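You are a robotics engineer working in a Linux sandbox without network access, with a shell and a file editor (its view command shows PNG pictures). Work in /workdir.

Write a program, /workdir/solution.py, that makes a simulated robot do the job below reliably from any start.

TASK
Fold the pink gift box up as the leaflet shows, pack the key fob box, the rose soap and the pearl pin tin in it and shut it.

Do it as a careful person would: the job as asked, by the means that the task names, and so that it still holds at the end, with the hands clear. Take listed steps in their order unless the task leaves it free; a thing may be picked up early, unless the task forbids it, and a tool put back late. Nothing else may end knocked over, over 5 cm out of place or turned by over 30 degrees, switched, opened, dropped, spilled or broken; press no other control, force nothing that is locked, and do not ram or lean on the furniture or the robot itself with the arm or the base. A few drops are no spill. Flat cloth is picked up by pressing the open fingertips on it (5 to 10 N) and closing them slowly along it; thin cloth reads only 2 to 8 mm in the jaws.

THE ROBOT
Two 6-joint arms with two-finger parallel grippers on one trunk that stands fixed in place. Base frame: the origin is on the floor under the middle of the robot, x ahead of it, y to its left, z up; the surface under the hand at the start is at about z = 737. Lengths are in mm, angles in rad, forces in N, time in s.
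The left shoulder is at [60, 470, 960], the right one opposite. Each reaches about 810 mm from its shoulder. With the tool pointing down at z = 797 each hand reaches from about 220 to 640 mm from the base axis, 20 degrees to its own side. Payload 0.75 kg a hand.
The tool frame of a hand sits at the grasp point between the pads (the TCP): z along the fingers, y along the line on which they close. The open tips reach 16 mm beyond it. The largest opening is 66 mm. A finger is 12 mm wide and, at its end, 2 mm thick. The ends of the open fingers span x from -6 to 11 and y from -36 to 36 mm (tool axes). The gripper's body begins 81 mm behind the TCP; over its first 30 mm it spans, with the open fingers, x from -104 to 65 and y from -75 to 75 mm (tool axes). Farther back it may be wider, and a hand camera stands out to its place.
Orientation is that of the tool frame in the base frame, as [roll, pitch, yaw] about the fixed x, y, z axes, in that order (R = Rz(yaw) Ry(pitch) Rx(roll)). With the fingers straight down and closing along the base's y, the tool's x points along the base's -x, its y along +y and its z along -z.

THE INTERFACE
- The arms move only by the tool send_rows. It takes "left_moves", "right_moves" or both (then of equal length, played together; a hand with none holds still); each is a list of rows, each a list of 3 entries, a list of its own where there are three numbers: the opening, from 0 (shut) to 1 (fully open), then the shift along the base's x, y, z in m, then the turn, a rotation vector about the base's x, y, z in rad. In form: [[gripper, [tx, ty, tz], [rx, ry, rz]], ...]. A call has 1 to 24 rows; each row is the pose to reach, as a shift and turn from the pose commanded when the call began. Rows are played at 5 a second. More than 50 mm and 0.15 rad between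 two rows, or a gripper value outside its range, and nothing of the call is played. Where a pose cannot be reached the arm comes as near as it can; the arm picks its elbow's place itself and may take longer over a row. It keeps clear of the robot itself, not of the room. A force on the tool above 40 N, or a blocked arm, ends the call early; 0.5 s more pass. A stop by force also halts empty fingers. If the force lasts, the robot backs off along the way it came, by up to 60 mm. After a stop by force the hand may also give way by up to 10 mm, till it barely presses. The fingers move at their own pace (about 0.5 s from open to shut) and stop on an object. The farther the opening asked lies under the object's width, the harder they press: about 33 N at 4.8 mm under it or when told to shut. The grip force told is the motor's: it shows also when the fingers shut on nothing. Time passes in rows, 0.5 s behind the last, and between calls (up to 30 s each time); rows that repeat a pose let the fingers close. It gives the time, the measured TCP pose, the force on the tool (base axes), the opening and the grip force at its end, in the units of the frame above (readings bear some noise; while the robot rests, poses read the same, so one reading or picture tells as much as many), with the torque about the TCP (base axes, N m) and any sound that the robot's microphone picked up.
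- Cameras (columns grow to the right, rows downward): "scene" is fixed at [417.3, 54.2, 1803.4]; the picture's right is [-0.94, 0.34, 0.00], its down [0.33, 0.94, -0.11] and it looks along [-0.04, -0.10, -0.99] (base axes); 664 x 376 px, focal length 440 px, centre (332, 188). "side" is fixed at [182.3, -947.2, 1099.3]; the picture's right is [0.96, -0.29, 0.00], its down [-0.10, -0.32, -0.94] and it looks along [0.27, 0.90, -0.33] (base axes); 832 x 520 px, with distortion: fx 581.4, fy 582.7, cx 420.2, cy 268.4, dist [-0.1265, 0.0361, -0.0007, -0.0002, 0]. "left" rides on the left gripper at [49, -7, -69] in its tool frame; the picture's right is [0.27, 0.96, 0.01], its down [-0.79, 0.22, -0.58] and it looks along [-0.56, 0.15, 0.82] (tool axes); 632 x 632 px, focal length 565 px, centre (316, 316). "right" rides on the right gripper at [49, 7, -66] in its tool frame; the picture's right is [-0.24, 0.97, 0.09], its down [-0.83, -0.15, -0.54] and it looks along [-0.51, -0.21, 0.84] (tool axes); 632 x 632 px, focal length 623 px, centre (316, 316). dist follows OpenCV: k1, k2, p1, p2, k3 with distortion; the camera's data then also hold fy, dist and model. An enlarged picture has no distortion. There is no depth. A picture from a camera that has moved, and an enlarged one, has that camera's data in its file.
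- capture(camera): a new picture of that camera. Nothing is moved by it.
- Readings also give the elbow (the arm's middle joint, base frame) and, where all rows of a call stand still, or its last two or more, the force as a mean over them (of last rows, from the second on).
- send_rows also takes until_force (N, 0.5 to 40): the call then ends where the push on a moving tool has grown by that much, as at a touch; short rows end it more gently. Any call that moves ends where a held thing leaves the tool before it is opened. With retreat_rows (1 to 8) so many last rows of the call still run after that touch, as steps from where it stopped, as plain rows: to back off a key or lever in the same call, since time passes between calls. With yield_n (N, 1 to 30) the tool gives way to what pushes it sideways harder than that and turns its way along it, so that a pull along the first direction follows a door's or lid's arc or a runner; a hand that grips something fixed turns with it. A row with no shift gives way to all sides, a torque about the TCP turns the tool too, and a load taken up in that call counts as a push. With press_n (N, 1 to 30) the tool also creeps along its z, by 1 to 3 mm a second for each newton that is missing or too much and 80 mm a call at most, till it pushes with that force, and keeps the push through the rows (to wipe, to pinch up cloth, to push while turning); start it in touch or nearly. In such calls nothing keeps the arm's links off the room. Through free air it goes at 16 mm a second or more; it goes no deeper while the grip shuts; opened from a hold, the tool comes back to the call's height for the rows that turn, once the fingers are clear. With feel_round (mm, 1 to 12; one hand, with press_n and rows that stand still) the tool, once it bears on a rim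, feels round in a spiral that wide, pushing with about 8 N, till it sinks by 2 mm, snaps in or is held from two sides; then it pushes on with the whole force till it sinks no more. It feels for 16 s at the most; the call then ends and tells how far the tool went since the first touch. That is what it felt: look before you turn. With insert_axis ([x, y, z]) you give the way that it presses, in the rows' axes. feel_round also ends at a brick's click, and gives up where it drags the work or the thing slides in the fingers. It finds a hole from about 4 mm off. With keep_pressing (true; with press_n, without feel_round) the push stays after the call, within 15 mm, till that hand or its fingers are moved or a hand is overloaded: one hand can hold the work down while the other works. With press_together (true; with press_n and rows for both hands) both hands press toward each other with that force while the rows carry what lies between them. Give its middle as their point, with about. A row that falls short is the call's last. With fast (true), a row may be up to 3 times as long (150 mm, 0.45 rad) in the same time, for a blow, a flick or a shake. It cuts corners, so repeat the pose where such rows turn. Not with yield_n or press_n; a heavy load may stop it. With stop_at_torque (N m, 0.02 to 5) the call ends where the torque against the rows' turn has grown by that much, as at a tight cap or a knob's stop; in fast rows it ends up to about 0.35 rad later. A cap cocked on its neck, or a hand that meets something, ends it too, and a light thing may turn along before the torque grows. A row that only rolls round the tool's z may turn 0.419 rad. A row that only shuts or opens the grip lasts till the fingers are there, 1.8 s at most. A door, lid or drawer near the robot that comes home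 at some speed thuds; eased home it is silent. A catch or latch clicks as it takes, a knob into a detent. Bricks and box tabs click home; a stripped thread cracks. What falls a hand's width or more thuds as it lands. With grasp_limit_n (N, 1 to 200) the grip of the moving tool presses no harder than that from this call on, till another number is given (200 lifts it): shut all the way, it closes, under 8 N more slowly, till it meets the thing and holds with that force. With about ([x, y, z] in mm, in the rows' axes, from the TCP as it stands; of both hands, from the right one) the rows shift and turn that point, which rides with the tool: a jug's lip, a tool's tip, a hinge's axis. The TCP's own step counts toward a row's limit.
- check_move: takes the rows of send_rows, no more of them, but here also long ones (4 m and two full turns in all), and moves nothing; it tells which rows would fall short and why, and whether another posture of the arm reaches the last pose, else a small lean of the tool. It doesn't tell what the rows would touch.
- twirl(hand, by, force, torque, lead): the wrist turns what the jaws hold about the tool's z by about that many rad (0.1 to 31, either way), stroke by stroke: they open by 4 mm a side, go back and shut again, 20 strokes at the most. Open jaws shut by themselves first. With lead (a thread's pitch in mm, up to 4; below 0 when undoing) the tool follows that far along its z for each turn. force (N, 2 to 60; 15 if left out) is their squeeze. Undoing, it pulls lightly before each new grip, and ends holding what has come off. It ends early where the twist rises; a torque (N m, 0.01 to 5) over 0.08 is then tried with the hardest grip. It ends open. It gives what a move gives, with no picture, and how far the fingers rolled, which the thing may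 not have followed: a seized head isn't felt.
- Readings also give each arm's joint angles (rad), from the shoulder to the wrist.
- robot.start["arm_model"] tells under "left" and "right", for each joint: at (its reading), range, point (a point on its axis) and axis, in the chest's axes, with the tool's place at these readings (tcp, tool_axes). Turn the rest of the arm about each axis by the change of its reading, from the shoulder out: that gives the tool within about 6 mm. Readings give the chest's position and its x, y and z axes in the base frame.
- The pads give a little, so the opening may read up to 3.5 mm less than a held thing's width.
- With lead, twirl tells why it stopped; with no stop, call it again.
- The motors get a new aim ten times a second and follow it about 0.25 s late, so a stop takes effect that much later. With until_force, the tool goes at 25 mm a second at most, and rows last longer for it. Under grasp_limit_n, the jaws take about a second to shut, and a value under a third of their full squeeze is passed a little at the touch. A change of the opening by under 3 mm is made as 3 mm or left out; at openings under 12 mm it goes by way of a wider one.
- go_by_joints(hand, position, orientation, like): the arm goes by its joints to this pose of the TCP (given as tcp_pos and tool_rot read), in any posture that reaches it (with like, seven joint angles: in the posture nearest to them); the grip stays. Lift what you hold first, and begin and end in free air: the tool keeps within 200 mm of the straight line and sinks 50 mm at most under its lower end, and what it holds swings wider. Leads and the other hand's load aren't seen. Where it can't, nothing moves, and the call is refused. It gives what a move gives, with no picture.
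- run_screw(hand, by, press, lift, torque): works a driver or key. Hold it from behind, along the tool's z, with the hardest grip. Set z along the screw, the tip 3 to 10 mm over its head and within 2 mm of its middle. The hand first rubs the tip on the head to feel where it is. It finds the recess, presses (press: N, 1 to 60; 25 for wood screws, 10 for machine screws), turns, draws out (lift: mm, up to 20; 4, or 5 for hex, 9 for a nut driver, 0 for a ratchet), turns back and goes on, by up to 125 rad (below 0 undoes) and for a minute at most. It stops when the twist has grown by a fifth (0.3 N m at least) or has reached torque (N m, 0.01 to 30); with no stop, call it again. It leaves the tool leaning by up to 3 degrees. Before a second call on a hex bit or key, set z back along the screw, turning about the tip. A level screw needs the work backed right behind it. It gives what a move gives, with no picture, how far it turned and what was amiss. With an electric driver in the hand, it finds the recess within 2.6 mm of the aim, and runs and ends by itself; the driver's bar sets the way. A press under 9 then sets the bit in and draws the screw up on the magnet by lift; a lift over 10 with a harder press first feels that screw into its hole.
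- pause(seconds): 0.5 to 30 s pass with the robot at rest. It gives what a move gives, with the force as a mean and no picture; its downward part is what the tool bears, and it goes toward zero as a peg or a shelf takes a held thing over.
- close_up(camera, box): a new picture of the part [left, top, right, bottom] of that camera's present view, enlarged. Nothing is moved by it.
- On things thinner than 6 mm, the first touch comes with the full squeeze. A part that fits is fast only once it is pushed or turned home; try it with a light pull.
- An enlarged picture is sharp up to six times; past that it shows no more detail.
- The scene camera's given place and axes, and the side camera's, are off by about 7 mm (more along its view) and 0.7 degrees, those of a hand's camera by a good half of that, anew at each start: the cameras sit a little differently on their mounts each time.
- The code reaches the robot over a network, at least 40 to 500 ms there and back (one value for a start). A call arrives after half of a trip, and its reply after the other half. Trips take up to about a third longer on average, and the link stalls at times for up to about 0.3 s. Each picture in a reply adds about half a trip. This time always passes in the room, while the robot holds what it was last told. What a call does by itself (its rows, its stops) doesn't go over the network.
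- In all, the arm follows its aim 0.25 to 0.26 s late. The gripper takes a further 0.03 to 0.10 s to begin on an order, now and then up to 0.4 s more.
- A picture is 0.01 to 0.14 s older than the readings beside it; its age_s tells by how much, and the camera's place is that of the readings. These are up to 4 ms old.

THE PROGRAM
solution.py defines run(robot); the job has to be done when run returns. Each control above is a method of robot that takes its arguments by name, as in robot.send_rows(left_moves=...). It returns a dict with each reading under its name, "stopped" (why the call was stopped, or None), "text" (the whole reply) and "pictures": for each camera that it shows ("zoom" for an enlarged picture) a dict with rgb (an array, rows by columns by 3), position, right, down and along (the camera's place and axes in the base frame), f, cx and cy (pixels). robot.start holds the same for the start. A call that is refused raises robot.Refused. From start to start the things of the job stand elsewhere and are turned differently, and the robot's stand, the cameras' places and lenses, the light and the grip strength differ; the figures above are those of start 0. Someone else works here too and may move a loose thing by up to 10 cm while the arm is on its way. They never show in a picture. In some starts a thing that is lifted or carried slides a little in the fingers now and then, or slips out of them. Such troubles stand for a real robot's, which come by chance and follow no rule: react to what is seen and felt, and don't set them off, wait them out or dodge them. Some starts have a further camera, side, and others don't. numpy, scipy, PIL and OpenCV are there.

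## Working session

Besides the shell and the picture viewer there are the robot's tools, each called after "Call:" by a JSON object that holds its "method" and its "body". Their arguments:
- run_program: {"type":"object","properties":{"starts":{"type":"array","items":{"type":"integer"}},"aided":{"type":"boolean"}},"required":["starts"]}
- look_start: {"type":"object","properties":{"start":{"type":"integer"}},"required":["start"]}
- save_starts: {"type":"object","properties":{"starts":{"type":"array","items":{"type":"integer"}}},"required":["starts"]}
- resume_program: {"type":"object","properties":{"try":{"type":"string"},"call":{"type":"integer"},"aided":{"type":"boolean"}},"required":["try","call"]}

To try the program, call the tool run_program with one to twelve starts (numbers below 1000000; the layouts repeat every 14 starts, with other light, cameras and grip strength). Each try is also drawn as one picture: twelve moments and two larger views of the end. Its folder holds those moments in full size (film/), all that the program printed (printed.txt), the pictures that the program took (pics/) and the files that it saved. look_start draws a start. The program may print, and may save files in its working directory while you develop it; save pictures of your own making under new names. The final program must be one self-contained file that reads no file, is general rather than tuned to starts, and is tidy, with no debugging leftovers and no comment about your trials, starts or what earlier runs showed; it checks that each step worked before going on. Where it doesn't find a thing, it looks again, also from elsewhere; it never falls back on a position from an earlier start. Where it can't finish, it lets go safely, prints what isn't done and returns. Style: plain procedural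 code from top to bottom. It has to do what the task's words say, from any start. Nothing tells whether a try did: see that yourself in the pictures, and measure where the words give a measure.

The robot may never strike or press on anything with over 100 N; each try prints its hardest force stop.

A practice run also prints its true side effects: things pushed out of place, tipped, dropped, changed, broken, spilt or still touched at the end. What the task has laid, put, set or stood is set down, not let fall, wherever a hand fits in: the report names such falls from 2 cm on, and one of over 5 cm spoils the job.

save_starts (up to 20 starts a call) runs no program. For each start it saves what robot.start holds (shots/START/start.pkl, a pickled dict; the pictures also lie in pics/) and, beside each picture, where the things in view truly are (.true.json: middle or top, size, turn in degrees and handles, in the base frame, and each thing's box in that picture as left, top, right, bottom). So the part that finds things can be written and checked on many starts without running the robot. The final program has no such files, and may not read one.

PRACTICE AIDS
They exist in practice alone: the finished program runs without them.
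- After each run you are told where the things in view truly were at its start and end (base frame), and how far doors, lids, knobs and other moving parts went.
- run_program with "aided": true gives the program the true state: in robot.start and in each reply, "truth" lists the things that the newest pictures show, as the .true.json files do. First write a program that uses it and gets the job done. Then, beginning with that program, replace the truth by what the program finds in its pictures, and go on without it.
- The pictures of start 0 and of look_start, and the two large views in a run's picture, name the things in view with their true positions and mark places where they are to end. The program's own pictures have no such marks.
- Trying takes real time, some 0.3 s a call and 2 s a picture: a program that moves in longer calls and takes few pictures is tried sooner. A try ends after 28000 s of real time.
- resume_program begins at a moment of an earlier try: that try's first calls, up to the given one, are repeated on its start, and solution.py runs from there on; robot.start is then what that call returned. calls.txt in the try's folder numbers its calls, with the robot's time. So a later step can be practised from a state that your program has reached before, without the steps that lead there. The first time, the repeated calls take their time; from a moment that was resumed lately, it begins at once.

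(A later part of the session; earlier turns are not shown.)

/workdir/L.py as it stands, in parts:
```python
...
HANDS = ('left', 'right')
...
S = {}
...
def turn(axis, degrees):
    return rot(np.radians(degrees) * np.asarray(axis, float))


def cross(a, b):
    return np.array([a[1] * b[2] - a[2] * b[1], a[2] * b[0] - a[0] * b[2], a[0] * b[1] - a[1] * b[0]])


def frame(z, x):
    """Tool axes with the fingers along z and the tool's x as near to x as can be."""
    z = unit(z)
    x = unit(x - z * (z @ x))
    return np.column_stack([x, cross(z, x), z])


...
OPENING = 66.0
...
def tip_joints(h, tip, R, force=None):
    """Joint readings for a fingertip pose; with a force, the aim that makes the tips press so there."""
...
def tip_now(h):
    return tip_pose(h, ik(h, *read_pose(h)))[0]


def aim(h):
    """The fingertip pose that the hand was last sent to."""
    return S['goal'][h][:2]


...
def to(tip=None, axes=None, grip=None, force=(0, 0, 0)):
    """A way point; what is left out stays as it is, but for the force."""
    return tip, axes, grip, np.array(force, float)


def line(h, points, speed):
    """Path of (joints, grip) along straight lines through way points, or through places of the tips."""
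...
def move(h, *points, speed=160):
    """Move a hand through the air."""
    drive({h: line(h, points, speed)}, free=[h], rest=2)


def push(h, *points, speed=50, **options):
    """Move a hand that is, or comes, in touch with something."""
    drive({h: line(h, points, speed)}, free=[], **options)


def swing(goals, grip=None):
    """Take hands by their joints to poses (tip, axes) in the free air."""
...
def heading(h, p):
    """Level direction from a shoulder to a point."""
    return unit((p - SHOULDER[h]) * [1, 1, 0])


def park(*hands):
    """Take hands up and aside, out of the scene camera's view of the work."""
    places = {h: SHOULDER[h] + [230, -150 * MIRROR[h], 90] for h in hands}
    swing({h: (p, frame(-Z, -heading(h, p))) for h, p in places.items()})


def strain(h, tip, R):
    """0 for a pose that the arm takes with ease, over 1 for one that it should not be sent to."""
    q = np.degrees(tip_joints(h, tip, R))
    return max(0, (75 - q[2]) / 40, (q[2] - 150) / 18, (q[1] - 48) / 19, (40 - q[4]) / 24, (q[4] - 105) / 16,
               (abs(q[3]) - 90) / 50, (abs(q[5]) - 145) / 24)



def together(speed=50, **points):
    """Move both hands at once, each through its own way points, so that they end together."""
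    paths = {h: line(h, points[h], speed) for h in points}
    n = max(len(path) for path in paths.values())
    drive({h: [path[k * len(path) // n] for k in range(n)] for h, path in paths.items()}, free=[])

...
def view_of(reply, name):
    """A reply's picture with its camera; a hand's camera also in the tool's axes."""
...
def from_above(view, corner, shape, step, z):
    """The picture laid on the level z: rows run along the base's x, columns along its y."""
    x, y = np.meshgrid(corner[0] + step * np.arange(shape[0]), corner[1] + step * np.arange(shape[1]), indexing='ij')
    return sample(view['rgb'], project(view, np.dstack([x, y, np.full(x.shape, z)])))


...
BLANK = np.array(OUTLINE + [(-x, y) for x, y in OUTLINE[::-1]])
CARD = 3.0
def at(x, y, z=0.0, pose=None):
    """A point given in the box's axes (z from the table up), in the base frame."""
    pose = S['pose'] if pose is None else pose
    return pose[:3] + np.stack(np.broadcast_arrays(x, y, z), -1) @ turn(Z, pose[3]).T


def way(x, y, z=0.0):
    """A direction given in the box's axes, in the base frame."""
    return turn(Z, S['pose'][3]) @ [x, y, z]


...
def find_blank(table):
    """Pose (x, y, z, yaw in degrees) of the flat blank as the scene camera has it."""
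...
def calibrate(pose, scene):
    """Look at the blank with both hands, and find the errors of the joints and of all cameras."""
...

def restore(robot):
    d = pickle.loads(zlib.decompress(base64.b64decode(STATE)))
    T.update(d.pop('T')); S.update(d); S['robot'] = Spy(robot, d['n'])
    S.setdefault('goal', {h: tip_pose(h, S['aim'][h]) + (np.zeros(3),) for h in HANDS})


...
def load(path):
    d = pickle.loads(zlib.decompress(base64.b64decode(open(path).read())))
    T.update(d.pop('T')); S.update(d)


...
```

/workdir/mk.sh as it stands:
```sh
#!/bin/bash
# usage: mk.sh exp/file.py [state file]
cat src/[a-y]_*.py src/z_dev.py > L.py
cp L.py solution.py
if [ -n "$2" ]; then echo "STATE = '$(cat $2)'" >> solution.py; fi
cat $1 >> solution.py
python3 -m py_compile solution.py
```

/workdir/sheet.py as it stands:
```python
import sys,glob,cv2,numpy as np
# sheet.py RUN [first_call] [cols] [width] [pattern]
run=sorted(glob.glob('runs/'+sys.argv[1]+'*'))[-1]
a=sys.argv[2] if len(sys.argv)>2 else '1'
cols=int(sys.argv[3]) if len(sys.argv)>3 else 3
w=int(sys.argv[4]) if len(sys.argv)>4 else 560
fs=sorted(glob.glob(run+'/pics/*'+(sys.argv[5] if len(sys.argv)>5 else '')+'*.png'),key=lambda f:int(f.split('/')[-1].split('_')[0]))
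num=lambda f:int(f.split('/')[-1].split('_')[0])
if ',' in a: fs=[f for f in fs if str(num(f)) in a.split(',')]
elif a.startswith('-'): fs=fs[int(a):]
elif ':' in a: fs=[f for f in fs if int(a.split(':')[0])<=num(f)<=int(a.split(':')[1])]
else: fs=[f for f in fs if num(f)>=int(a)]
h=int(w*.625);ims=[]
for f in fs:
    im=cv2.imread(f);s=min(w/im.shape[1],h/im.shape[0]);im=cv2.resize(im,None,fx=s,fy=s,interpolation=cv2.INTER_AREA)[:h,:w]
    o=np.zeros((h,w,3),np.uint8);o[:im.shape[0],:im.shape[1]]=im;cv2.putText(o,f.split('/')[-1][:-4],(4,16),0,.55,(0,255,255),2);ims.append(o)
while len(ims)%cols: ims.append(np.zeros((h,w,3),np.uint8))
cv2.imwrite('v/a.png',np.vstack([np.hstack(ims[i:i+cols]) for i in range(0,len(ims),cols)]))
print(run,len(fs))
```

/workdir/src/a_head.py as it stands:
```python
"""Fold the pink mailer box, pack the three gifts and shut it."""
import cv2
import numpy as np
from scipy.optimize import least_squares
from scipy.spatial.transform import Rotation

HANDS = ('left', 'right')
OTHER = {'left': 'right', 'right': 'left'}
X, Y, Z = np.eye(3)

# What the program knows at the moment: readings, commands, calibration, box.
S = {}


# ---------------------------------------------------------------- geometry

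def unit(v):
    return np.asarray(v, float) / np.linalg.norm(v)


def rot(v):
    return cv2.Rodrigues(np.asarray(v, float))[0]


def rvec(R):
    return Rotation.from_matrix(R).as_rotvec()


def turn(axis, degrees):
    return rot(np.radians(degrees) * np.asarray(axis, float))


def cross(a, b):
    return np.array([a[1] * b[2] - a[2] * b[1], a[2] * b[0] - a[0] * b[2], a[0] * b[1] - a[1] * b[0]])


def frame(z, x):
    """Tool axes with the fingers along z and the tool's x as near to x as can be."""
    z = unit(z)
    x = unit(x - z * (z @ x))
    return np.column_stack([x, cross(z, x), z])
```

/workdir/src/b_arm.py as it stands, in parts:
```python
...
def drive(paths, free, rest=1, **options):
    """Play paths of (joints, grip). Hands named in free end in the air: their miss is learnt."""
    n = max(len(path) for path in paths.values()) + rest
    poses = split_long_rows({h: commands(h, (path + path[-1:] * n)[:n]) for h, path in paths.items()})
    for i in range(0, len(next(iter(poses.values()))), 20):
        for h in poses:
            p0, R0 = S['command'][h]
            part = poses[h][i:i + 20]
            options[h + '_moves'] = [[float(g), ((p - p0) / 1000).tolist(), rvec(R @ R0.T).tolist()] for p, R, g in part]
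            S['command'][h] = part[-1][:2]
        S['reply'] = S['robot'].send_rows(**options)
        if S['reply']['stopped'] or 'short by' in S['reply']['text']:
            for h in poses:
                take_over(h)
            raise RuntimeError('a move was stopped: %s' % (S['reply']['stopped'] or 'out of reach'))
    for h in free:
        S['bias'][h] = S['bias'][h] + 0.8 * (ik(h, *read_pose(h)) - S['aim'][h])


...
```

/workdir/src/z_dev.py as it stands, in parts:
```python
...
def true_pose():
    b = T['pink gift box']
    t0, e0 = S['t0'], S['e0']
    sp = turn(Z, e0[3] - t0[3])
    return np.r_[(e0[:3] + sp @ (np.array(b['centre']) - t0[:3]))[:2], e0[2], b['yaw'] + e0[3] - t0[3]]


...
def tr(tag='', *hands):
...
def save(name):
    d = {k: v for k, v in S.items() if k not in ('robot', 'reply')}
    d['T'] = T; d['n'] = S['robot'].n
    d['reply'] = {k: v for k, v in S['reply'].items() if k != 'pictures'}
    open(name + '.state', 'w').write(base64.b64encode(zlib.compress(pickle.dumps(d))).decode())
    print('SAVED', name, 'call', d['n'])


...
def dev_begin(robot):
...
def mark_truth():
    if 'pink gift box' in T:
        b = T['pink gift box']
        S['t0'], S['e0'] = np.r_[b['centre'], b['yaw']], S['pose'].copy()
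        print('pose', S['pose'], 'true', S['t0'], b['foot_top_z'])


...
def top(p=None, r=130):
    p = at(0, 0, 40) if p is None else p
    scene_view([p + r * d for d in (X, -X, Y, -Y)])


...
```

Call:
{"method": "resume_program", "body": {"try": "025_start0", "call": 59, "aided": true}}

```text
start 0: the program ran to its end; ended at 249 s after 36 calls; force stops 0; side effects: order box is still touched; picture: runs/026_start0/film.png
truly, at the start (base frame, mm): pink gift box middle [371.0, -136.0, 738.0], turned 165.0 degrees; key fob box middle [333.0, 129.0, 747.0], turned -150.0 degrees; pink gift box inside top [371.0, -138.0, 740.0], turned 165.0 degrees; rose soap middle [409.0, 252.0, 747.0], turned 127.0 degrees; pearl pin tin middle [434.0, 153.0, 746.0], turned -42.0 degrees; pink gift box back wall middle [343.0, -241.0, 738.0], turned to -0.0 degrees (shut 90.0, open 0.0); pink gift box left side middle [480.0, -166.0, 738.0], turned to -0.0 degrees (shut 90.0, open 0.0); pink gift box left back ear middle [452.0, -269.0, 738.0], turned to 0.0 degrees (shut 90.0, open 0.0); pink gift box right side middle [262.0, -106.0, 738.0], turned to -0.0 degrees (shut 90.0, open 0.0); pink gift box front wall middle [399.0, -32.0, 738.0], turned to -0.0 degrees (shut 90.0, open 0.0); pink gift box right back ear middle [234.0, -210.0, 738.0], turned to 0.0 degrees (shut 90.0, open 0.0); pink gift box left front ear middle [508.0, -62.0, 738.0], turned to -0.0 degrees (shut 90.0, open 0.0); pink gift box wall top middle [407.0, -3.0, 738.0], turned to -0.0 degrees (shut 90.0, open 0.0); pink gift box lid middle [316.0, -340.0, 738.0], turned to 0.0 degrees (shut 90.0, open 0.0); pink gift box inner wall middle [415.0, 26.0, 738.0], turned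 to -0.0 degrees (shut 90.0, open 0.0); pink gift box right front ear middle [290.0, -3.0, 738.0], turned to -0.0 degrees (shut 90.0, open 0.0)
truly, at the end (base frame, mm): pink gift box middle [353.0, -133.0, 738.0], turned 161.0 degrees; key fob box middle [333.0, 129.0, 747.0], turned -150.0 degrees; pink gift box inside top [352.0, -135.0, 740.0], turned 161.0 degrees; rose soap middle [409.0, 252.0, 747.0], turned 127.0 degrees; pearl pin tin middle [434.0, 153.0, 746.0], turned -42.0 degrees; pink gift box front wall middle [389.0, -31.0, 738.0], turned to 0.1 degrees (shut 90.0, open 0.0); pink gift box wall top middle [399.0, -3.0, 738.0], turned to -0.0 degrees (shut 90.0, open 0.0); pink gift box left side middle [440.0, -164.0, 764.0], turned to 78.2 degrees (shut 90.0, open 0.0); pink gift box right front ear middle [282.0, 6.0, 738.0], turned to 0.2 degrees (shut 90.0, open 0.0); pink gift box inner wall middle [408.0, 25.0, 738.0], turned to -0.0 degrees (shut 90.0, open 0.0); pink gift box left back ear middle [405.0, -266.0, 764.0], turned to -2.9 degrees (shut 90.0, open 0.0); pink gift box right side middle [246.0, -96.0, 738.0], turned to 0.0 degrees (shut 90.0, open 0.0); pink gift box left front ear middle [477.0, -63.0, 764.0], turned to -2.9 degrees (shut 90.0, open 0.0); pink gift box back wall middle [317.0, -236.0, 738.0], turned to -0.0 degrees (shut 90.0, open 0.0); pink gift box right back ear middle [211.0, -197.0, 738.0], turned to 0.0 degrees (shut 90.0, open 0.0); pink gift box left lid wing middle [378.0, -370.0, 738.0], turned to 0.0 degrees (shut 90.0, open 0.0)
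truly, parts that move: pink gift box back wall turns from 90 (shut) to 0 (open) degrees: -0 at the start, -0.2 to -0 on the way, -0 at the end; pink gift box left side turns from 90 (shut) to 0 (open) degrees: -0 at the start, -0 to 141 on the way, 78.2 at the end; pink gift box left back ear turns from 90 (shut) to 0 (open) degrees: 0 at the start, -11.8 to 0 on the way, -2.9 at the end; pink gift box right side turns from 90 (shut) to 0 (open) degrees: -0 at the start, -0 to -0 on the way, 0 at the end; pink gift box front wall turns from 90 (shut) to 0 (open) degrees: -0 at the start, -0 to 0.2 on the way, 0.1 at the end; pink gift box right back ear turns from 90 (shut) to 0 (open) degrees: 0 at the start, 0 to 0 on the way, 0 at the end; pink gift box left front ear turns from 90 (shut) to 0 (open) degrees: -0 at the start, -11.9 to -0 on the way, -2.9 at the end; pink gift box wall top turns from 90 (shut) to 0 (open) degrees: -0 at the start, -0 to -0 on the way, -0 at the end
   q left [58. 50. 77.  6. 24. 89.] strain 0.65
[66] hold Ls=14.9 box[ 2. -0.] 0 t0 | l [ 22.8 -68.8   3.2] e[ 2.8 -3.8 -1.8] F[-10.   9.  17.]
[68] under Ls=32.4 box[ 2. -0.] -1 t0 | r [-95.1  34.9  34.3] e[-3.7  4.9 -4.2] F[-9. -7. -5.]
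[71] 60 66.0/0 M-0.09 Ls=53.6 box[ 2. -0.] -1 t0 | r [-81.5  34.9  45.6] e[-2.6  4.9 -5.5] F[-9. -6. -7.]
[72]   back Ls=24.8 box[ 3. -0.] -1 t0 | r [-107.    29.3   32.6] e[ 1.7 -0.7 -0.2] F[6. 4. 1.]
[74] 90 66.0/0 M-0.01 Ls=69.2 box[5. 1.] -3 t0 | r [-67.5  36.2  54. ] e[-9.4  6.2 -3.4] F[-9. -5. -4.]
[77]   back Ls=34.9 box[5. 0.] -3 t0 | r [-107.6   31.    32.5] e[ 1.2  1.  -0.3] F[4. 3. 2.]
[78] later Ls=34.8 box[6. 1.] -3 t0
[80] 110 66.0/0 M0.10 Ls=85.6 box[6. 2.] -3 t0 | r [-54.9  33.7  57.7] e[-11.3   3.7   2.2] F[-9. -5. -0.]
[81]   back Ls=42.6 box[7. 2.] -3 t0 | r [-108.1   30.5   33. ] e[0.7 0.5 0.2] F[6. 4. 2.]
[83] 130 66.0/0 M0.09 Ls=106.2 box[7. 2.] -3 t0 | r [-41.5  32.5  51.2] e[-10.7   2.5   2.6] F[-8. -4.  1.]
[84]   back Ls=53.4 box[7. 2.] -3 t0 | r [-103.8   31.1   41. ] e[ 1.2  1.1 -0.6] F[7. 5. 2.]
[86] 150 66.0/0 M0.26 Ls=135.0 Lfe=-1.0 Lbe=-1.0 box[7. 1.] -3 t0 | r [-27.5  31.8  40.8] e[-6.5  1.8  3.1] F[-1.  2.  9.]
[89]   back Ls=72.7 Lfe=-1.2 Lbe=-1.2 box[7. 1.] -3 t0 | r [-91.2  31.5  56.6] e[ 1.9  1.5 -0.1] F[5. 4. 1.]
[91] 170 65.0/0 M0.33 Ls=141.0 Lfe=-11.9 Lbe=-11.8 box[7. 1.] -3 t0 | r [-28.6  28.9  35.5] e[-13.1  -1.1  11.3] F[-4.  3. 19.]
[92]   back Ls=78.1 Lfe=-2.8 Lbe=-2.8 box[7. 1.] -3 t0 | r [-75.8  29.7  65.7] e[ 1.  -0.3 -0.9] F[5. 5. 1.]
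[95] later Ls=78.2 Lfe=-2.9 Lbe=-2.9 box[7. 1.] -3 t0
```

```bash
cd /workdir; cat > lay.py <<'EOF'
from L import *
import json
ims=[]
for s in range(14):
    st=pickle.load(open('shots/%d/start.pkl'%s,'rb'))
    v=view_of(st,'scene')
    step=2.5;corner=(100,-750)
    im=from_above(v,corner,(300,500),step,737)[::-1,::-1].astype(np.uint8).copy()
    px=lambda x,y:(int(499-(y-corner[1])/step),int(299-(x-corner[0])/step))
    pose=np.array([400,-50,737,180]) if s!=9 else np.array([400,50,737,0])
    cv2.polylines(im,[np.array([px(*p[:2]) for p in at(*BLANK.T,pose=pose)])],True,(255,255,0),1)
    cv2.line(im,px(180,-750),px(180,500),(255,0,0),1)
    for t in json.load(open('shots/%d/pics/000_scene.true.json'%s))['things']:
        if 'gift' not in t['name']: cv2.circle(im,px(*t['centre'][:2]),14,(0,255,255),1)
    cv2.putText(im,str(s),(5,22),0,.8,(255,255,0),2)
    ims.append(im)
ims+=[0*im]*2
cv2.imwrite('v/a.png',np.vstack([np.hstack(ims[i:i+4]) for i in range(0,16,4)])[...,::-1])
EOF
python3 lay.py
```

```text
(no output)
```

View /workdir/v/a.png

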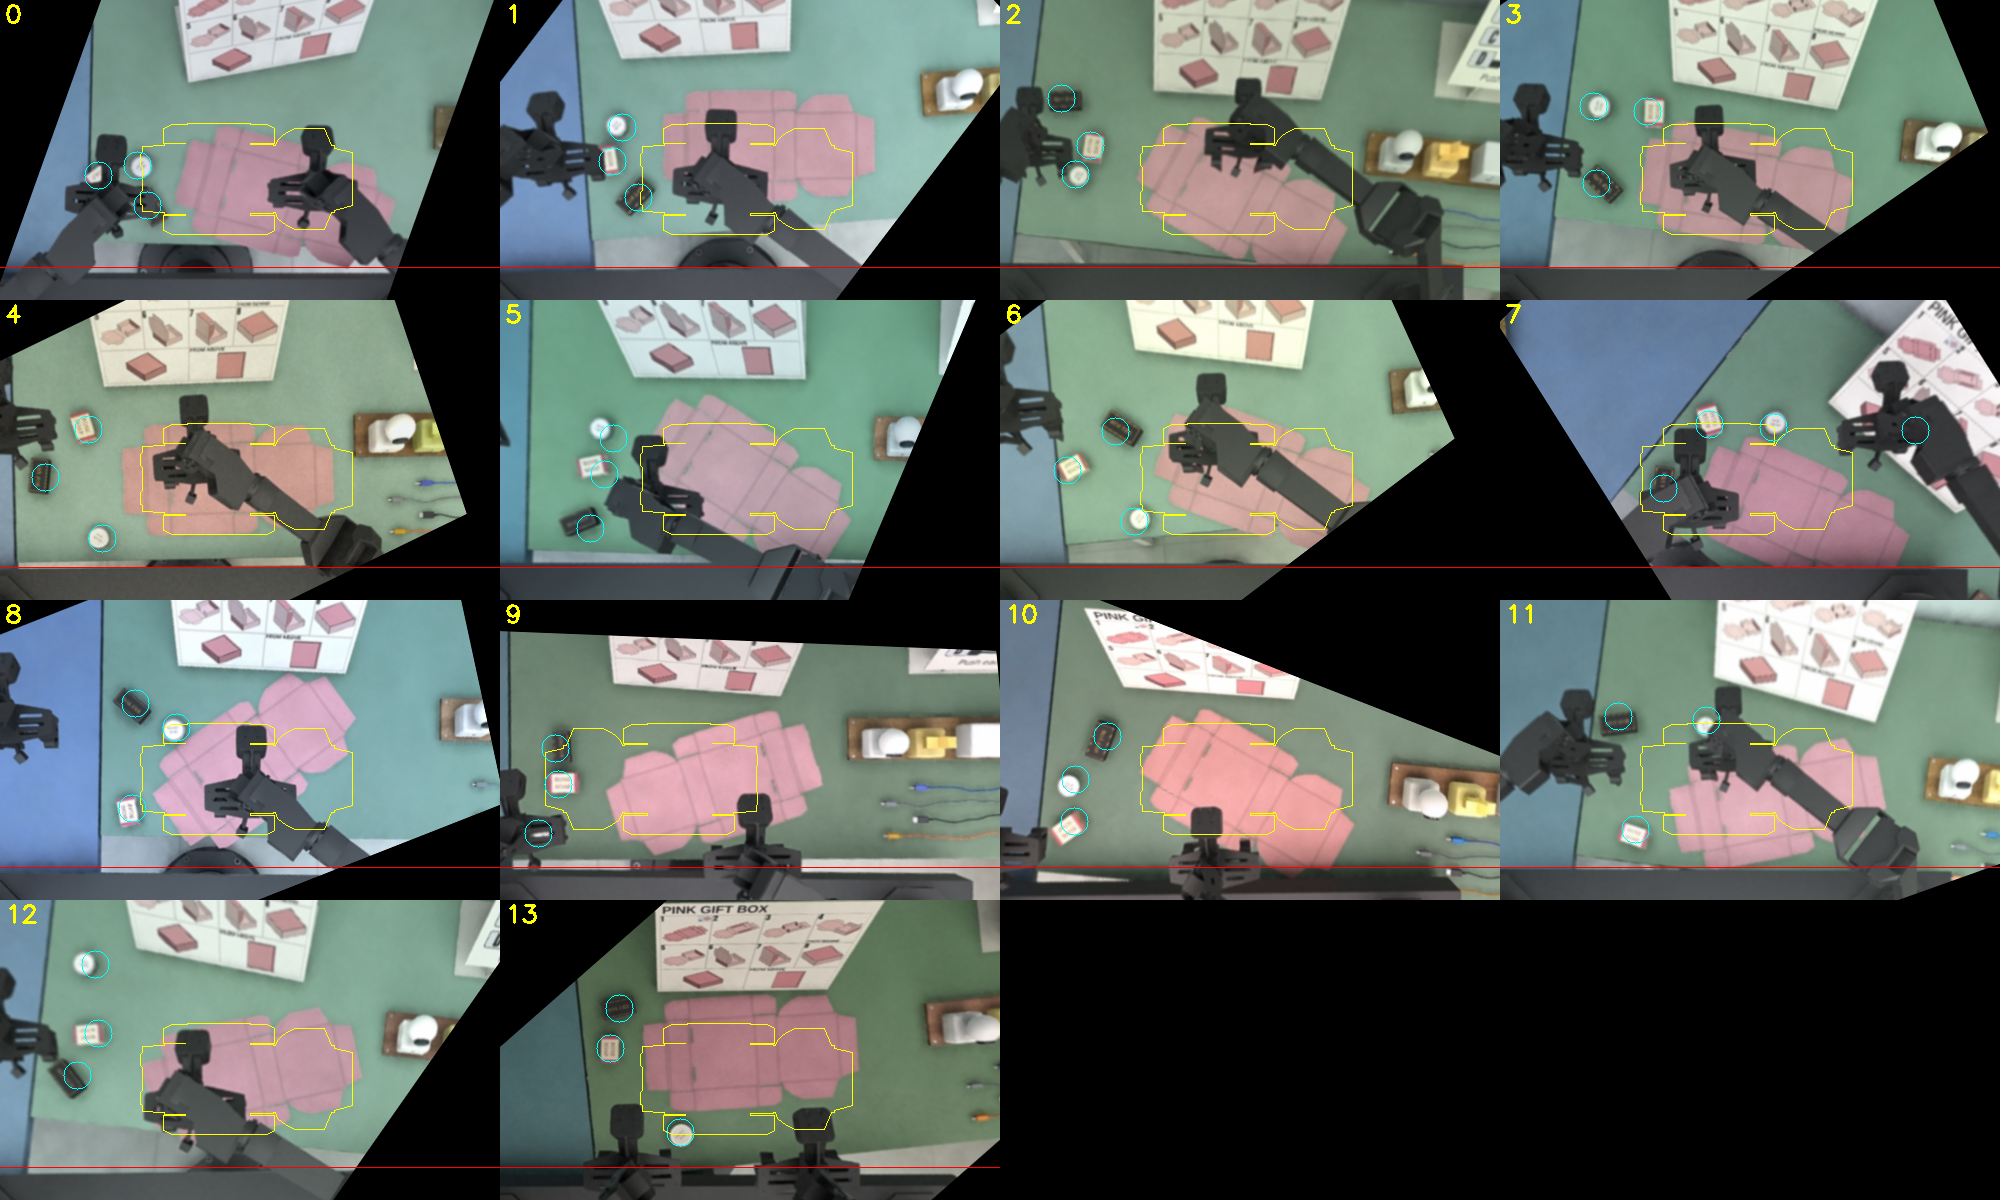

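```bash
cd /workdir; python3 sheet.py 026 -4 2 700
```

```text
runs/026_start0 4
```

View /workdir/v/a.png

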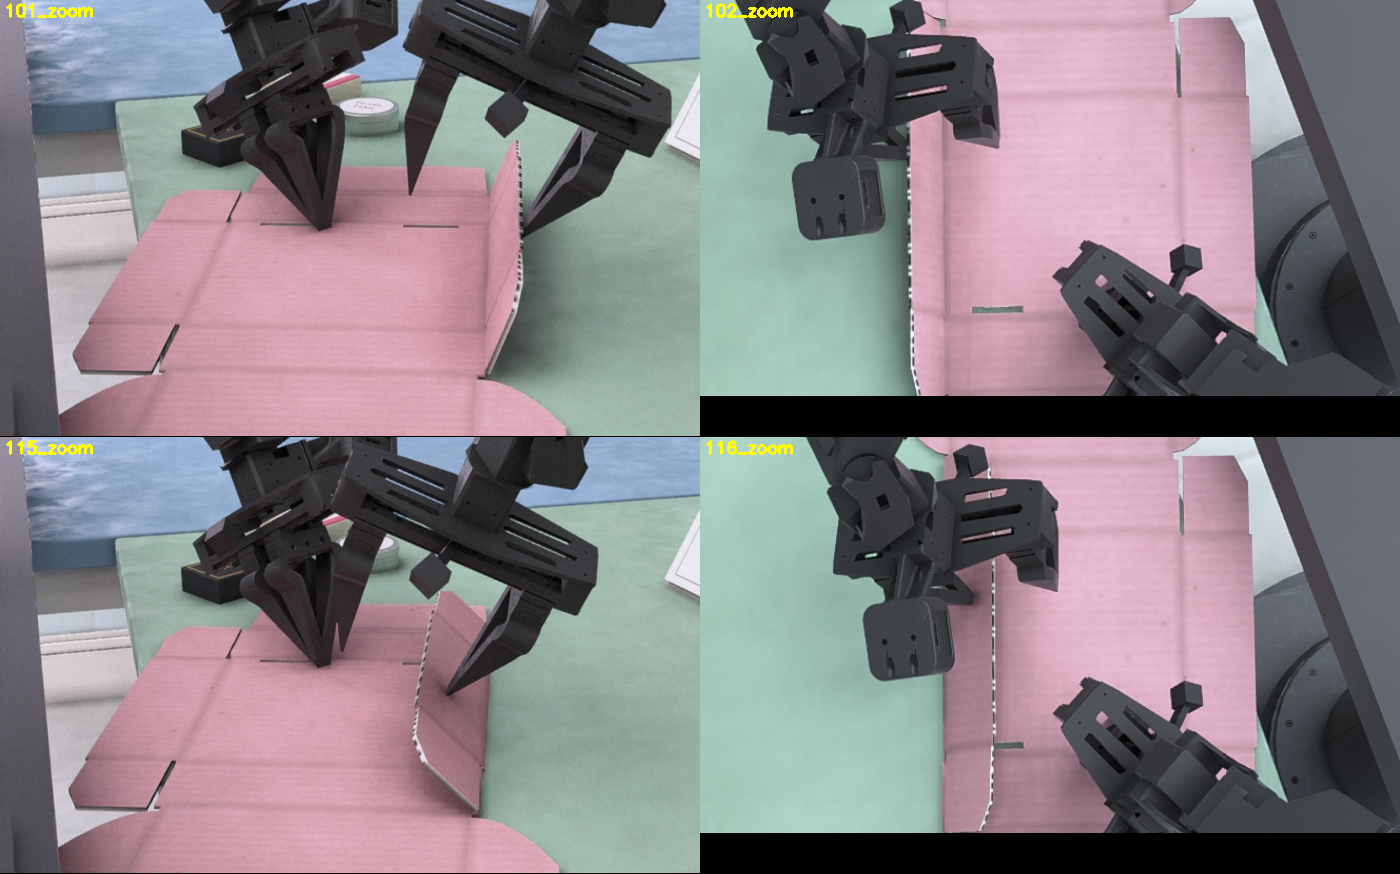

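```bash
cd /workdir; cat > src/f_fold.py <<'EOF'
# ---------------------------------------------------------------- folding

def width(h):
    return S['reply'][h + '_gripper_width']


def easy_axes(h, places, across=None):
    """Axes, as upright as the reach allows, in which a hand gets to all these places."""
    out = heading(h, np.mean(places, axis=0))
    choices = []
    for lean in np.arange(0, 1.01, 0.1):
        for x in [-out] if across is None else [cross(across, Z), cross(Z, across)]:
            R = frame(lean * out - Z, x)
            choices.append((max(strain(h, p, R) for p in places) + lean / 2, R))
    return min(choices, key=lambda c: c[0])[1]


def hover(h, tip, R, grip, height=90):
    """Bring the fingers to a height over a place, rising first if they are low."""
    level = max(tip[2] + height, S['pose'][2] + 90)
    if aim(h)[0][2] < level - 15:
        move(h, np.r_[aim(h)[0][:2], level])
    swing({h: (np.r_[tip[:2], level], R)}, grip)


def slide_blank(goal, spots):
    """Press on the flat blank with both hands and draw it to another pose."""
    change = goal - S['pose']
    change[3] = (change[3] + 180) % 360 - 180
    steps = np.linspace(0, 1, 3 + int(max(np.linalg.norm(change[:2]) / 6, abs(change[3]) / 2)))
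    paths = {h: [at(*spots[h], CARD, pose=S['pose'] + t * change) for t in steps] for h in HANDS}
    for h, path in paths.items():
        hover(h, path[0], easy_axes(h, path), 0)
        move(h, path[0] + 12 * Z)
    together(**{h: [paths[h][0], to(force=-7 * Z)] for h in HANDS})
    together(150, **{h: [to(p, force=-7 * Z) for p in paths[h]] for h in HANDS})
    together(**{h: [to(), tip_now(h) + 10 * Z] for h in HANDS})
    S['pose'] = goal


def rocking_axes(h, hinge, out, leans):
    """Axes of a hand that straddles a crease, tilted along it as little as the reach allows."""
    crease = cross(out, Z)
    choices = []
    for tilt in np.radians(np.arange(-30, 31, 5)):
        for x in (crease, -crease):
            R = frame(np.sin(tilt) * crease - np.cos(tilt) * Z, x)
            worst = max(strain(h, hinge + turn(crease, a) @ (25 * out), turn(crease, a) @ R) for a in leans)
            choices.append((worst + abs(tilt) + 0.3 * (x @ heading(h, hinge)), R))
    return min(choices, key=lambda c: c[0])[1]


def pinch_up(h, hinge, out, length, R):
    """Raise a flat flap with one hand, and end holding it upright between the fingers.

    One finger stands on the card inside the crease, the other squeezes the flap's cut edge,
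    and the hand rocks on the first. Each rock leaves the flap higher between the fingers."""
    crease, press = cross(out, Z), -16 * Z
    level = CARD + 5 * abs(R[2, 0])

    def rocked(a, foot, gap, grip=None, force=press):
        return to(foot + turn(crease, a) @ out * gap / 2, turn(crease, a) @ R, grip, force)
    foot = hinge - out * ((OPENING - length) / 2 + 1.5) + level * Z
    tip, axes = rocked(-3, foot, OPENING)[:2]
    hover(h, tip, axes, 1)
    move(h, tip + 25 * Z)
    move(h, tip + 10 * Z)
    push(h, tip, to(force=press))
    tr('down', h)  # DEV
    for lean in S['leans']:
        push(h, to(grip=(length - 3) / OPENING, force=press), rest=5, grasp_limit_n=S['squeeze'])
        gap = width(h)
        foot = foot + out * ((tip_now(h) - foot) @ out - gap / 2)
        tr('shut' + G(h))  # DEV
        for part in np.array_split(np.arange(-2, lean + 1, 2), 1 + lean // 14):
            push(h, *[rocked(a, foot, gap) for a in part], grasp_limit_n=S['squeeze'] - 1 + part[-1] / 100)
            tr('rock' + G(h))  # DEV
        push(h, to(grip=1, force=press), *[rocked(a, foot, OPENING) for a in np.linspace(lean, -3, 3 + lean // 3)])
        tr('back' + G(h), h)  # DEV
    return foot


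EOF
cat >> src/z_dev.py <<'EOF'
def G(h):
    return ' %.1f/%.0f' % (S['reply'][h + '_gripper_width'], S['reply'][h + '_grasp_force'])


def prologue(robot):
    robot = dev_begin(robot)
    S['scene'] = np.zeros(6)
    park(*HANDS)
    S['pose'], view = find_blank(737)
    calibrate(S['pose'], view)
    x, f, n = S.pop('debug'); print(n, np.abs(f).max())
    mark_truth(); save('cal')


EOF
cat > exp/e13.py <<'EOF'
def run(robot):
    prologue(robot)
    slide_blank(np.array([395, -40, S['pose'][2], 180]), dict(left=(-10, -150), right=(-10, 200)))
    park(*HANDS); top(r=300); tr('slid'); S['pose'] = true_pose()
    save('slid')
    for h, x, y, ox, oy, L, sq, leans in (('right', -86.5, 45, -1, 0, 53, 9, (12, 30)), ('right', 86.5, 45, 1, 0, 53, 7, (12, 30)),
            ('right', -82.1, 228, -1, 0, 45, 9, (20, 30)), ('right', 82.1, 228, 1, 0, 45, 7, (20, 30)),
            ('right', 0, 287.2, 0, 1, 46.3, 9, (30,)), ('left', 0, -141.2, 0, -1, 51.3, 7, (30,))):
        S['squeeze'], S['leans'] = sq, leans
        R = rocking_axes(h, at(x, y), way(ox, oy), (-3, 20, 45))
        print('FLAP', x, y, sq, leans, 'tilt', np.degrees(np.arcsin(R[2, 0])).round())
        pinch_up(h, at(x, y), way(ox, oy), L, R)
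        push(h, to(), aim(h)[0] + 30 * Z); top(r=300); tr('done'); S['pose'] = true_pose()
EOF
./mk.sh exp/e13.py
```

```text
(no output)
```

Call:
{"method": "run_program", "body": {"starts": [4], "aided": true}}

```text
start 4: the program crashed; ended at 127 s after 49 calls; force stops 0; side effects: order box is still touched; picture: runs/027_start4/film.png
truly, at the start (base frame, mm): pink gift box middle [395.0, -13.0, 735.0], turned -179.0 degrees; key fob box middle [404.0, 385.0, 743.0], turned 174.0 degrees; pink gift box inside top [395.0, -15.0, 737.0], turned -179.0 degrees; rose soap middle [523.0, 276.0, 743.0], turned -164.0 degrees; pearl pin tin middle [251.0, 241.0, 743.0], turned 58.0 degrees; pink gift box right side middle [282.0, -16.0, 735.0], turned to -0.0 degrees (shut 90.0, open 0.0); pink gift box front wall middle [393.0, 95.0, 735.0], turned to -0.0 degrees (shut 90.0, open 0.0); pink gift box right front ear middle [280.0, 92.0, 735.0], turned to -0.0 degrees (shut 90.0, open 0.0); pink gift box wall top middle [392.0, 125.0, 735.0], turned to -0.0 degrees (shut 90.0, open 0.0); pink gift box back wall middle [397.0, -121.0, 735.0], turned to -0.0 degrees (shut 90.0, open 0.0); pink gift box inner wall middle [391.0, 154.0, 735.0], turned to -0.0 degrees (shut 90.0, open 0.0); pink gift box right back ear middle [284.0, -123.0, 735.0], turned to 0.0 degrees (shut 90.0, open 0.0); pink gift box left side middle [508.0, -11.0, 735.0], turned to -0.0 degrees (shut 90.0, open 0.0); pink gift box left front ear middle [506.0, 97.0, 735.0], turned to -0.0 degrees (shut 90.0, open 0.0); pink gift box left back ear middle [510.0, -118.0, 735.0], turned to 0.0 degrees (shut 90.0, open 0.0); pink gift box lid middle [399.0, -224.0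, 735.0], turned to 0.0 degrees (shut 90.0, open 0.0)
truly, at the end (base frame, mm): pink gift box middle [399.0, -32.0, 735.0], turned 179.0 degrees; key fob box middle [404.0, 385.0, 743.0], turned 174.0 degrees; pink gift box inside top [399.0, -34.0, 737.0], turned 179.0 degrees; rose soap middle [523.0, 276.0, 743.0], turned -164.0 degrees; pearl pin tin middle [251.0, 241.0, 743.0], turned 58.0 degrees; pink gift box left side middle [512.0, -34.0, 735.0], turned to 0.1 degrees (shut 90.0, open 0.0); pink gift box left back ear middle [510.0, -141.0, 735.0], turned to 0.0 degrees (shut 90.0, open 0.0); pink gift box back wall middle [397.0, -141.0, 735.0], turned to 0.0 degrees (shut 90.0, open 0.0); pink gift box left front ear middle [513.0, 74.0, 735.0], turned to 0.0 degrees (shut 90.0, open 0.0); pink gift box left lid wing middle [498.0, -248.0, 735.0], turned to 0.0 degrees (shut 90.0, open 0.0); pink gift box front wall middle [400.0, 76.0, 735.0], turned to 0.0 degrees (shut 90.0, open 0.0); pink gift box lid middle [395.0, -244.0, 735.0], turned to -0.0 degrees (shut 90.0, open 0.0); pink gift box wall top middle [401.0, 106.0, 735.0], turned to -0.1 degrees (shut 90.0, open 0.0); pink gift box right side middle [285.0, -31.0, 735.0], turned to 0.0 degrees (shut 90.0, open 0.0); pink gift box right back ear middle [284.0, -138.0, 735.0], turned to 0.0 degrees (shut 90.0, open 0.0); box leaflet middle [728.0, 18.0, 866.0], turned -88.0 degrees
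truly, parts that move: pink gift box right side turns from 90 (shut) to 0 (open) degrees: -0 at the start, -0 to -0 on the way, 0 at the end; pink gift box front wall turns from 90 (shut) to 0 (open) degrees: -0 at the start, -0 to -0 on the way, 0 at the end; pink gift box right front ear turns from 90 (shut) to 0 (open) degrees: -0 at the start, -0 to -0 on the way, 0 at the end; pink gift box wall top turns from 90 (shut) to 0 (open) degrees: -0 at the start, -0.1 to -0 on the way, -0.1 at the end; pink gift box back wall turns from 90 (shut) to 0 (open) degrees: -0 at the start, -0 to -0 on the way, 0 at the end; pink gift box inner wall turns from 90 (shut) to 0 (open) degrees: -0 at the start, -0 to 0.1 on the way, 0.1 at the end; pink gift box right back ear turns from 90 (shut) to 0 (open) degrees: 0 at the start, 0 to 0 on the way, 0 at the end; pink gift box left side turns from 90 (shut) to 0 (open) degrees: -0 at the start, -0 to 15.5 on the way, 0.1 at the end
{'left': (5, 2), 'right': (5, 2)} 1.6729886411462758
pose [394.7 -14.8 735.1 180.9] true [ 395.  -13.  735. -179.] [734.0, 737.0]
SAVED cal call 32
[41] slid  box[-5. -7.] -0 t0
SAVED slid call 41
FLAP -86.5 45 9 (12, 30) tilt -10.0
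[46] down  box[0. 0.] 0 t0 | r [-113.    44.8    3. ] e[-1.6 -0.2  0.9] F[-9. -7. 21.]
[47] shut 59.0/6  box[-2.  0.] 0 t0
[48] rock 58.2/8 Ls=15.5 box[-1.  1.] -1 t0
   [49] right hand out of reach, approached as far as the arm can: row 1 (row 1: the arm can't take that pose from this posture; short by 0.0 mm and 0.052 rad)
Traceback (most recent call last):
  File "solution.py", line 702, in run
    pinch_up(h, at(x, y), way(ox, oy), L, R)
    ~~~~~~~~^^^^^^^^^^^^^^^^^^^^^^^^^^^^^^^^
  File "solution.py", line 575, in pinch_up
    push(h, to(grip=1, force=press), *[rocked(a, foot, OPENING) for a in np.linspace(lean, -3, 3 + lean // 3)])
    ~~~~^^^^^^^^^^^^^^^^^^^^^^^^^^^^^^^^^^^^^^^^^^^^^^^^^^^^^^^^^^^^^^^^^^^^^^^^^^^^^^^^^^^^^^^^^^^^^^^^^^^^^^^
  File "solution.py", line 205, in push
    drive({h: line(h, points, speed)}, free=[], **options)
    ~~~~~^^^^^^^^^^^^^^^^^^^^^^^^^^^^^^^^^^^^^^^^^^^^^^^^^
  File "solution.py", line 173, in drive
    raise RuntimeError('a move was stopped: %s' % (S['reply']['stopped'] or 'out of reach'))
RuntimeError: a move was stopped: out of reach
```

```bash
cd /workdir; tail -n 4 runs/027_start4/calls.txt | cut -c1-600; cat > a1.py <<'EOF'
from L import *
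load('runs/027_start4/slid.state')
h='right';hinge=at(-86.5,45);out=way(-1,0)
R=rocking_axes(h,hinge,out,(-3,20,45));k=cross(out,Z)
for a in (-3,12,20,30,45):
    p=hinge-8*out+turn(k,a)@out*30
    print(a,np.degrees(tip_joints(h,p,turn(k,a)@R)),np.degrees(tip_joints(h,p,turn(k,a)@R,-16*Z)))
EOF
python3 a1.py
```

```text
46 115.7 s send_rows
47 122.5 s send_rows
48 125.2 s send_rows
49 126.8 s send_rows
-3 [ 38.5  64.5  43.1   9.7  68.2 -52.1] [ 38.5  66.6  44.3   9.4  68.5 -52.2]
12 [ 42.2  53.4  65.2  -1.2  45.3 -46. ] [ 42.2  55.4  66.5  -1.2  46.7 -45.9]
20 [ 44.4  49.7  73.5 -11.4  35.1 -37.3] [ 44.4  51.8  74.9 -11.1  36.9 -37.2]
30 [ 47.2  46.9  82.  -33.6  25.7 -16.3] [ 47.2  49.   83.3 -33.1  27.2 -16.2]
45 [ 51.7  46.   91.1 -83.7  25.4  33. ] [ 51.7  48.   92.4 -83.   24.   33.2]
```

```bash
cd /workdir; python3 - <<'EOF'
s=open('src/b_arm.py').read()
s=s.replace("""        if S['reply']['stopped'] or 'short by' in S['reply']['text']:
""","""        short = [float(mm) + 50 * float(rad) for mm, rad in re.findall(r'short by ([\\d.]+) mm and ([\\d.]+)', S['reply']['text'])]
        if S['reply']['stopped'] or max(short, default=0) > 6:
""")
open('src/b_arm.py','w').write(s)
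s=open('src/a_head.py').read()
s=s.replace("import cv2\n","import re\n\nimport cv2\n",1)
open('src/a_head.py','w').write(s)
s=open('src/f_fold.py').read()
s=s.replace("worst + abs(tilt) +","2 * worst**2 + abs(tilt) +")
open('src/f_fold.py','w').write(s)
s=open('exp/e13.py').read()
i=s.index("    prologue"); j=s.index("    for h, x")
s=s[:i]+"    restore(robot)\n"+s[j:]
open('exp/e14.py','w').write(s)
EOF
./mk.sh exp/e14.py runs/027_start4/slid.state
```

```text
(no output)
```

Call:
{"method": "resume_program", "body": {"try": "027_start4", "call": 41, "aided": true}}

```text
start 4: the program crashed; ended at 242 s after 52 calls; force stops 1, the hardest at 47 N; side effects: none; picture: runs/028_start4/film.png
truly, at the start (base frame, mm): pink gift box middle [395.0, -13.0, 735.0], turned -179.0 degrees; key fob box middle [404.0, 385.0, 743.0], turned 174.0 degrees; pink gift box inside top [395.0, -15.0, 737.0], turned -179.0 degrees; rose soap middle [523.0, 276.0, 743.0], turned -164.0 degrees; pearl pin tin middle [251.0, 241.0, 743.0], turned 58.0 degrees; pink gift box right side middle [282.0, -16.0, 735.0], turned to -0.0 degrees (shut 90.0, open 0.0); pink gift box front wall middle [393.0, 95.0, 735.0], turned to -0.0 degrees (shut 90.0, open 0.0); pink gift box right front ear middle [280.0, 92.0, 735.0], turned to -0.0 degrees (shut 90.0, open 0.0); pink gift box wall top middle [392.0, 125.0, 735.0], turned to -0.0 degrees (shut 90.0, open 0.0); pink gift box back wall middle [397.0, -121.0, 735.0], turned to -0.0 degrees (shut 90.0, open 0.0); pink gift box inner wall middle [391.0, 154.0, 735.0], turned to -0.0 degrees (shut 90.0, open 0.0); pink gift box right back ear middle [284.0, -123.0, 735.0], turned to 0.0 degrees (shut 90.0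, open 0.0); pink gift box left side middle [508.0, -11.0, 735.0], turned to -0.0 degrees (shut 90.0, open 0.0); pink gift box left front ear middle [506.0, 97.0, 735.0], turned to -0.0 degrees (shut 90.0, open 0.0); pink gift box left back ear middle [510.0, -118.0, 735.0], turned to 0.0 degrees (shut 90.0, open 0.0); pink gift box lid middle [399.0, -224.0, 735.0], turned to 0.0 degrees (shut 90.0, open 0.0)
truly, at the end (base frame, mm): pink gift box middle [401.0, -49.0, 735.0], turned 179.0 degrees; key fob box middle [404.0, 385.0, 743.0], turned 174.0 degrees; pink gift box inside top [401.0, -51.0, 737.0], turned 179.0 degrees; rose soap middle [523.0, 276.0, 743.0], turned -164.0 degrees; pearl pin tin middle [251.0, 241.0, 743.0], turned 58.0 degrees; pink gift box right lid wing middle [295.0, -262.0, 735.0], turned to 0.1 degrees (shut 90.0, open 0.0); pink gift box lid middle [397.0, -260.0, 735.0], turned to 0.0 degrees (shut 90.0, open 0.0); pink gift box right back ear middle [286.0, -155.0, 735.0], turned to 0.0 degrees (shut 90.0, open 0.0); pink gift box lid flap middle [395.0, -359.0, 735.0], turned to 0.1 degrees (shut 90.0, open 0.0); pink gift box back wall middle [399.0, -158.0, 735.0], turned to -0.0 degrees (shut 90.0, open 0.0); pink gift box left lid wing middle [500.0, -266.0, 736.0], turned to 1.1 degrees (shut 90.0, open 0.0); pink gift box right side middle [288.0, -47.0, 735.0], turned to 0.0 degrees (shut 90.0, open 0.0); grey plug middle [339.0, -504.0, 740.0], turned 1.0 degrees; pink gift box left back ear middle [512.0, -159.0, 735.0], turned to 0.0 degrees (shut 90.0, open 0.0); pink gift box left side middle [514.0, -51.0, 735.0], turned to 0.1 degrees (shut 90.0, open 0.0); pink gift box right front ear middle [290.0, 60.0,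 735.0], turned to 0.0 degrees (shut 90.0, open 0.0)
truly, parts that move: pink gift box right side turns from 90 (shut) to 0 (open) degrees: -0 at the start, -0 to 0.1 on the way, 0 at the end; pink gift box front wall turns from 90 (shut) to 0 (open) degrees: -0 at the start, -0 to -0 on the way, 0 at the end; pink gift box right front ear turns from 90 (shut) to 0 (open) degrees: -0 at the start, -0 to -0 on the way, 0 at the end; pink gift box wall top turns from 90 (shut) to 0 (open) degrees: -0 at the start, -0.1 to -0 on the way, -0.1 at the end; pink gift box back wall turns from 90 (shut) to 0 (open) degrees: -0 at the start, -0 to -0 on the way, -0 at the end; pink gift box inner wall turns from 90 (shut) to 0 (open) degrees: -0 at the start, -0 to 0.1 on the way, 0.1 at the end; pink gift box right back ear turns from 90 (shut) to 0 (open) degrees: 0 at the start, 0 to 0 on the way, 0 at the end; pink gift box left side turns from 90 (shut) to 0 (open) degrees: -0 at the start, -0 to 0.1 on the way, 0.1 at the end

[63] rock 49.5/0  box[ 5. -4.] -1 t0
[64] back 65.5/0  box[7. 2.] 0 t0 | r [124.6  42.    3.5] e[ 8.3 -3.   1.3] F[-1. -7. 10.]
[65] shut 54.0/6  box[9. 3.] 0 t0
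[66] rock 49.0/0  box[12. -2.] -1 t0
[67] rock 49.0/0  box[12. -2.] -1 t0
[68] rock 49.0/0  box[12. -2.] -1 t0
[69] back 66.0/0  box[13.  5.] 0 t0 | r [135.7  43.2   3.6] e[ 8.  -1.8  1.4] F[-1. -5. 12.]
[71] done  box[13.  5.] 0 t0
FLAP -82.1 228 9 (20, 30) tilt 10.0
[76] down  box[0. 0.] 0 t0 | r [-101.3  228.     2.3] e[1.8 0.  0.2] F[ 7.  4. 27.]
[77] shut 58.5/6  box[-3.  1.] 1 t0
[78] rock 43.2/2 Lw=1.4 box[-10.  -0.] 1 t0
[79] rock 42.2/0 Lw=1.4 box[-29.   5.] 1 t0
[80] back 65.0/0 Lw=1.4 box[-11.   9.] 1 t0 | r [-116.6  235.1    2.7] e[-9.1  7.1  0.5] F[-4.  2. 18.]
[81] shut 56.2/8 Lw=1.4 box[-11.   8.] 1 t0
[82] rock 44.5/2 Lw=1.2 box[-18.   6.] 1 t0
[83] rock 41.0/0 Lw=1.2 box[-36.   6.] 1 t0
[84] rock 41.0/0 Lw=1.2 box[-58.  27.] 2 t0
[85] back 65.0/0 Lw=1.2 box[-24.  16.] 1 t0 | r [-126.3  244.7    2.5] e[-8.6 16.7  0.3] F[-3.  6. 20.]
[87] done Lw=1.1 box[-19.  11.] 0 t0
FLAP 82.1 228 7 (20, 30) tilt 15.0
[92] down Lw=1.1 box[0. 0.] 0 t0 | r [102.5 227.2   3. ] e[-0.6 -0.8  0.5] F[ 0.  1. 40.]
   [93] stops so far: 1, the hardest at 47 N
   [93] stopped in row 1 (right hand): the force on the tool passed its limit at 47 N (the readings are from after the stop); the commanded pose is now the measured one
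Traceback (most recent call last):
  File "solution.py", line 703, in run
    pinch_up(h, at(x, y), way(ox, oy), L, R)
    ~~~~~~~~^^^^^^^^^^^^^^^^^^^^^^^^^^^^^^^^
  File "solution.py", line 571, in pinch_up
    push(h, to(grip=(length - 3) / OPENING, force=press), rest=5, grasp_limit_n=S['squeeze'])
    ~~~~^^^^^^^^^^^^^^^^^^^^^^^^^^^^^^^^^^^^^^^^^^^^^^^^^^^^^^^^^^^^^^^^^^^^^^^^^^^^^^^^^^^^^
  File "solution.py", line 208, in push
    drive({h: line(h, points, speed)}, free=[], **options)
    ~~~~~^^^^^^^^^^^^^^^^^^^^^^^^^^^^^^^^^^^^^^^^^^^^^^^^^
  File "solution.py", line 176, in drive
    raise RuntimeError('a move was stopped: %s' % (S['reply']['stopped'] or 'out of reach'))
RuntimeError: a move was stopped: stopped in row 1 (right hand): the force on the tool passed its limit at 47 N (the readings are from after the stop); the commanded pose is now the measured one
```

```bash
cd /workdir; head -n 17 runs/028_start4/printed.txt | cut -c1-220
```

```text
FLAP -86.5 45 9 (12, 30) tilt -15.0
[46] down  box[0. 0.] 0 t0 | r [-113.5   45.     3.4] e[-2.1  0.   0.8] F[-6. -5. 20.]
[47] shut 58.0/9  box[-3.  0.] 0 t0
[48] rock 51.2/0  box[-2.  1.] -1 t0
   [49] right hand out of reach, approached as far as the arm can: row 1 (row 1: the arm can't take that pose from this posture; short by 0.0 mm and 0.052 rad)
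[49] back 65.5/0  box[1. 1.] -1 t0 | r [-110.3   48.2   11.7] e[6.4 3.2 9.1] F[-2. -1.  2.]
[50] shut 51.0/0  box[1. 1.] -1 t0
[51] rock 50.2/0  box[8. 5.] -1 t0
[52] rock 50.2/0  box[10.  6.] -2 t0
[53] rock 51.0/0  box[10.  7.] -2 t0
[54] back 66.0/1  box[6. 3.] -1 t0 | r [-105.7   51.7   12.3] e[10.2  6.7  9.8] F[ 9.  8. 20.]
[56] done  box[5. 2.] -1 t0
FLAP 86.5 45 7 (12, 30) tilt -10.0
[61] down  box[0. 0.] 0 t0 | r [113.2  44.    3.5] e[ 1.8 -1.   1.4] F[-4. -7. 17.]
[62] shut 59.2/9  box[3. 0.] 0 t0
[63] rock 49.5/0  box[ 5. -4.] -1 t0
[64] back 65.5/0  box[7. 2.] 0 t0 | r [124.6  42.    3.5] e[ 8.3 -3.   1.3] F[-1. -7. 10.]
```

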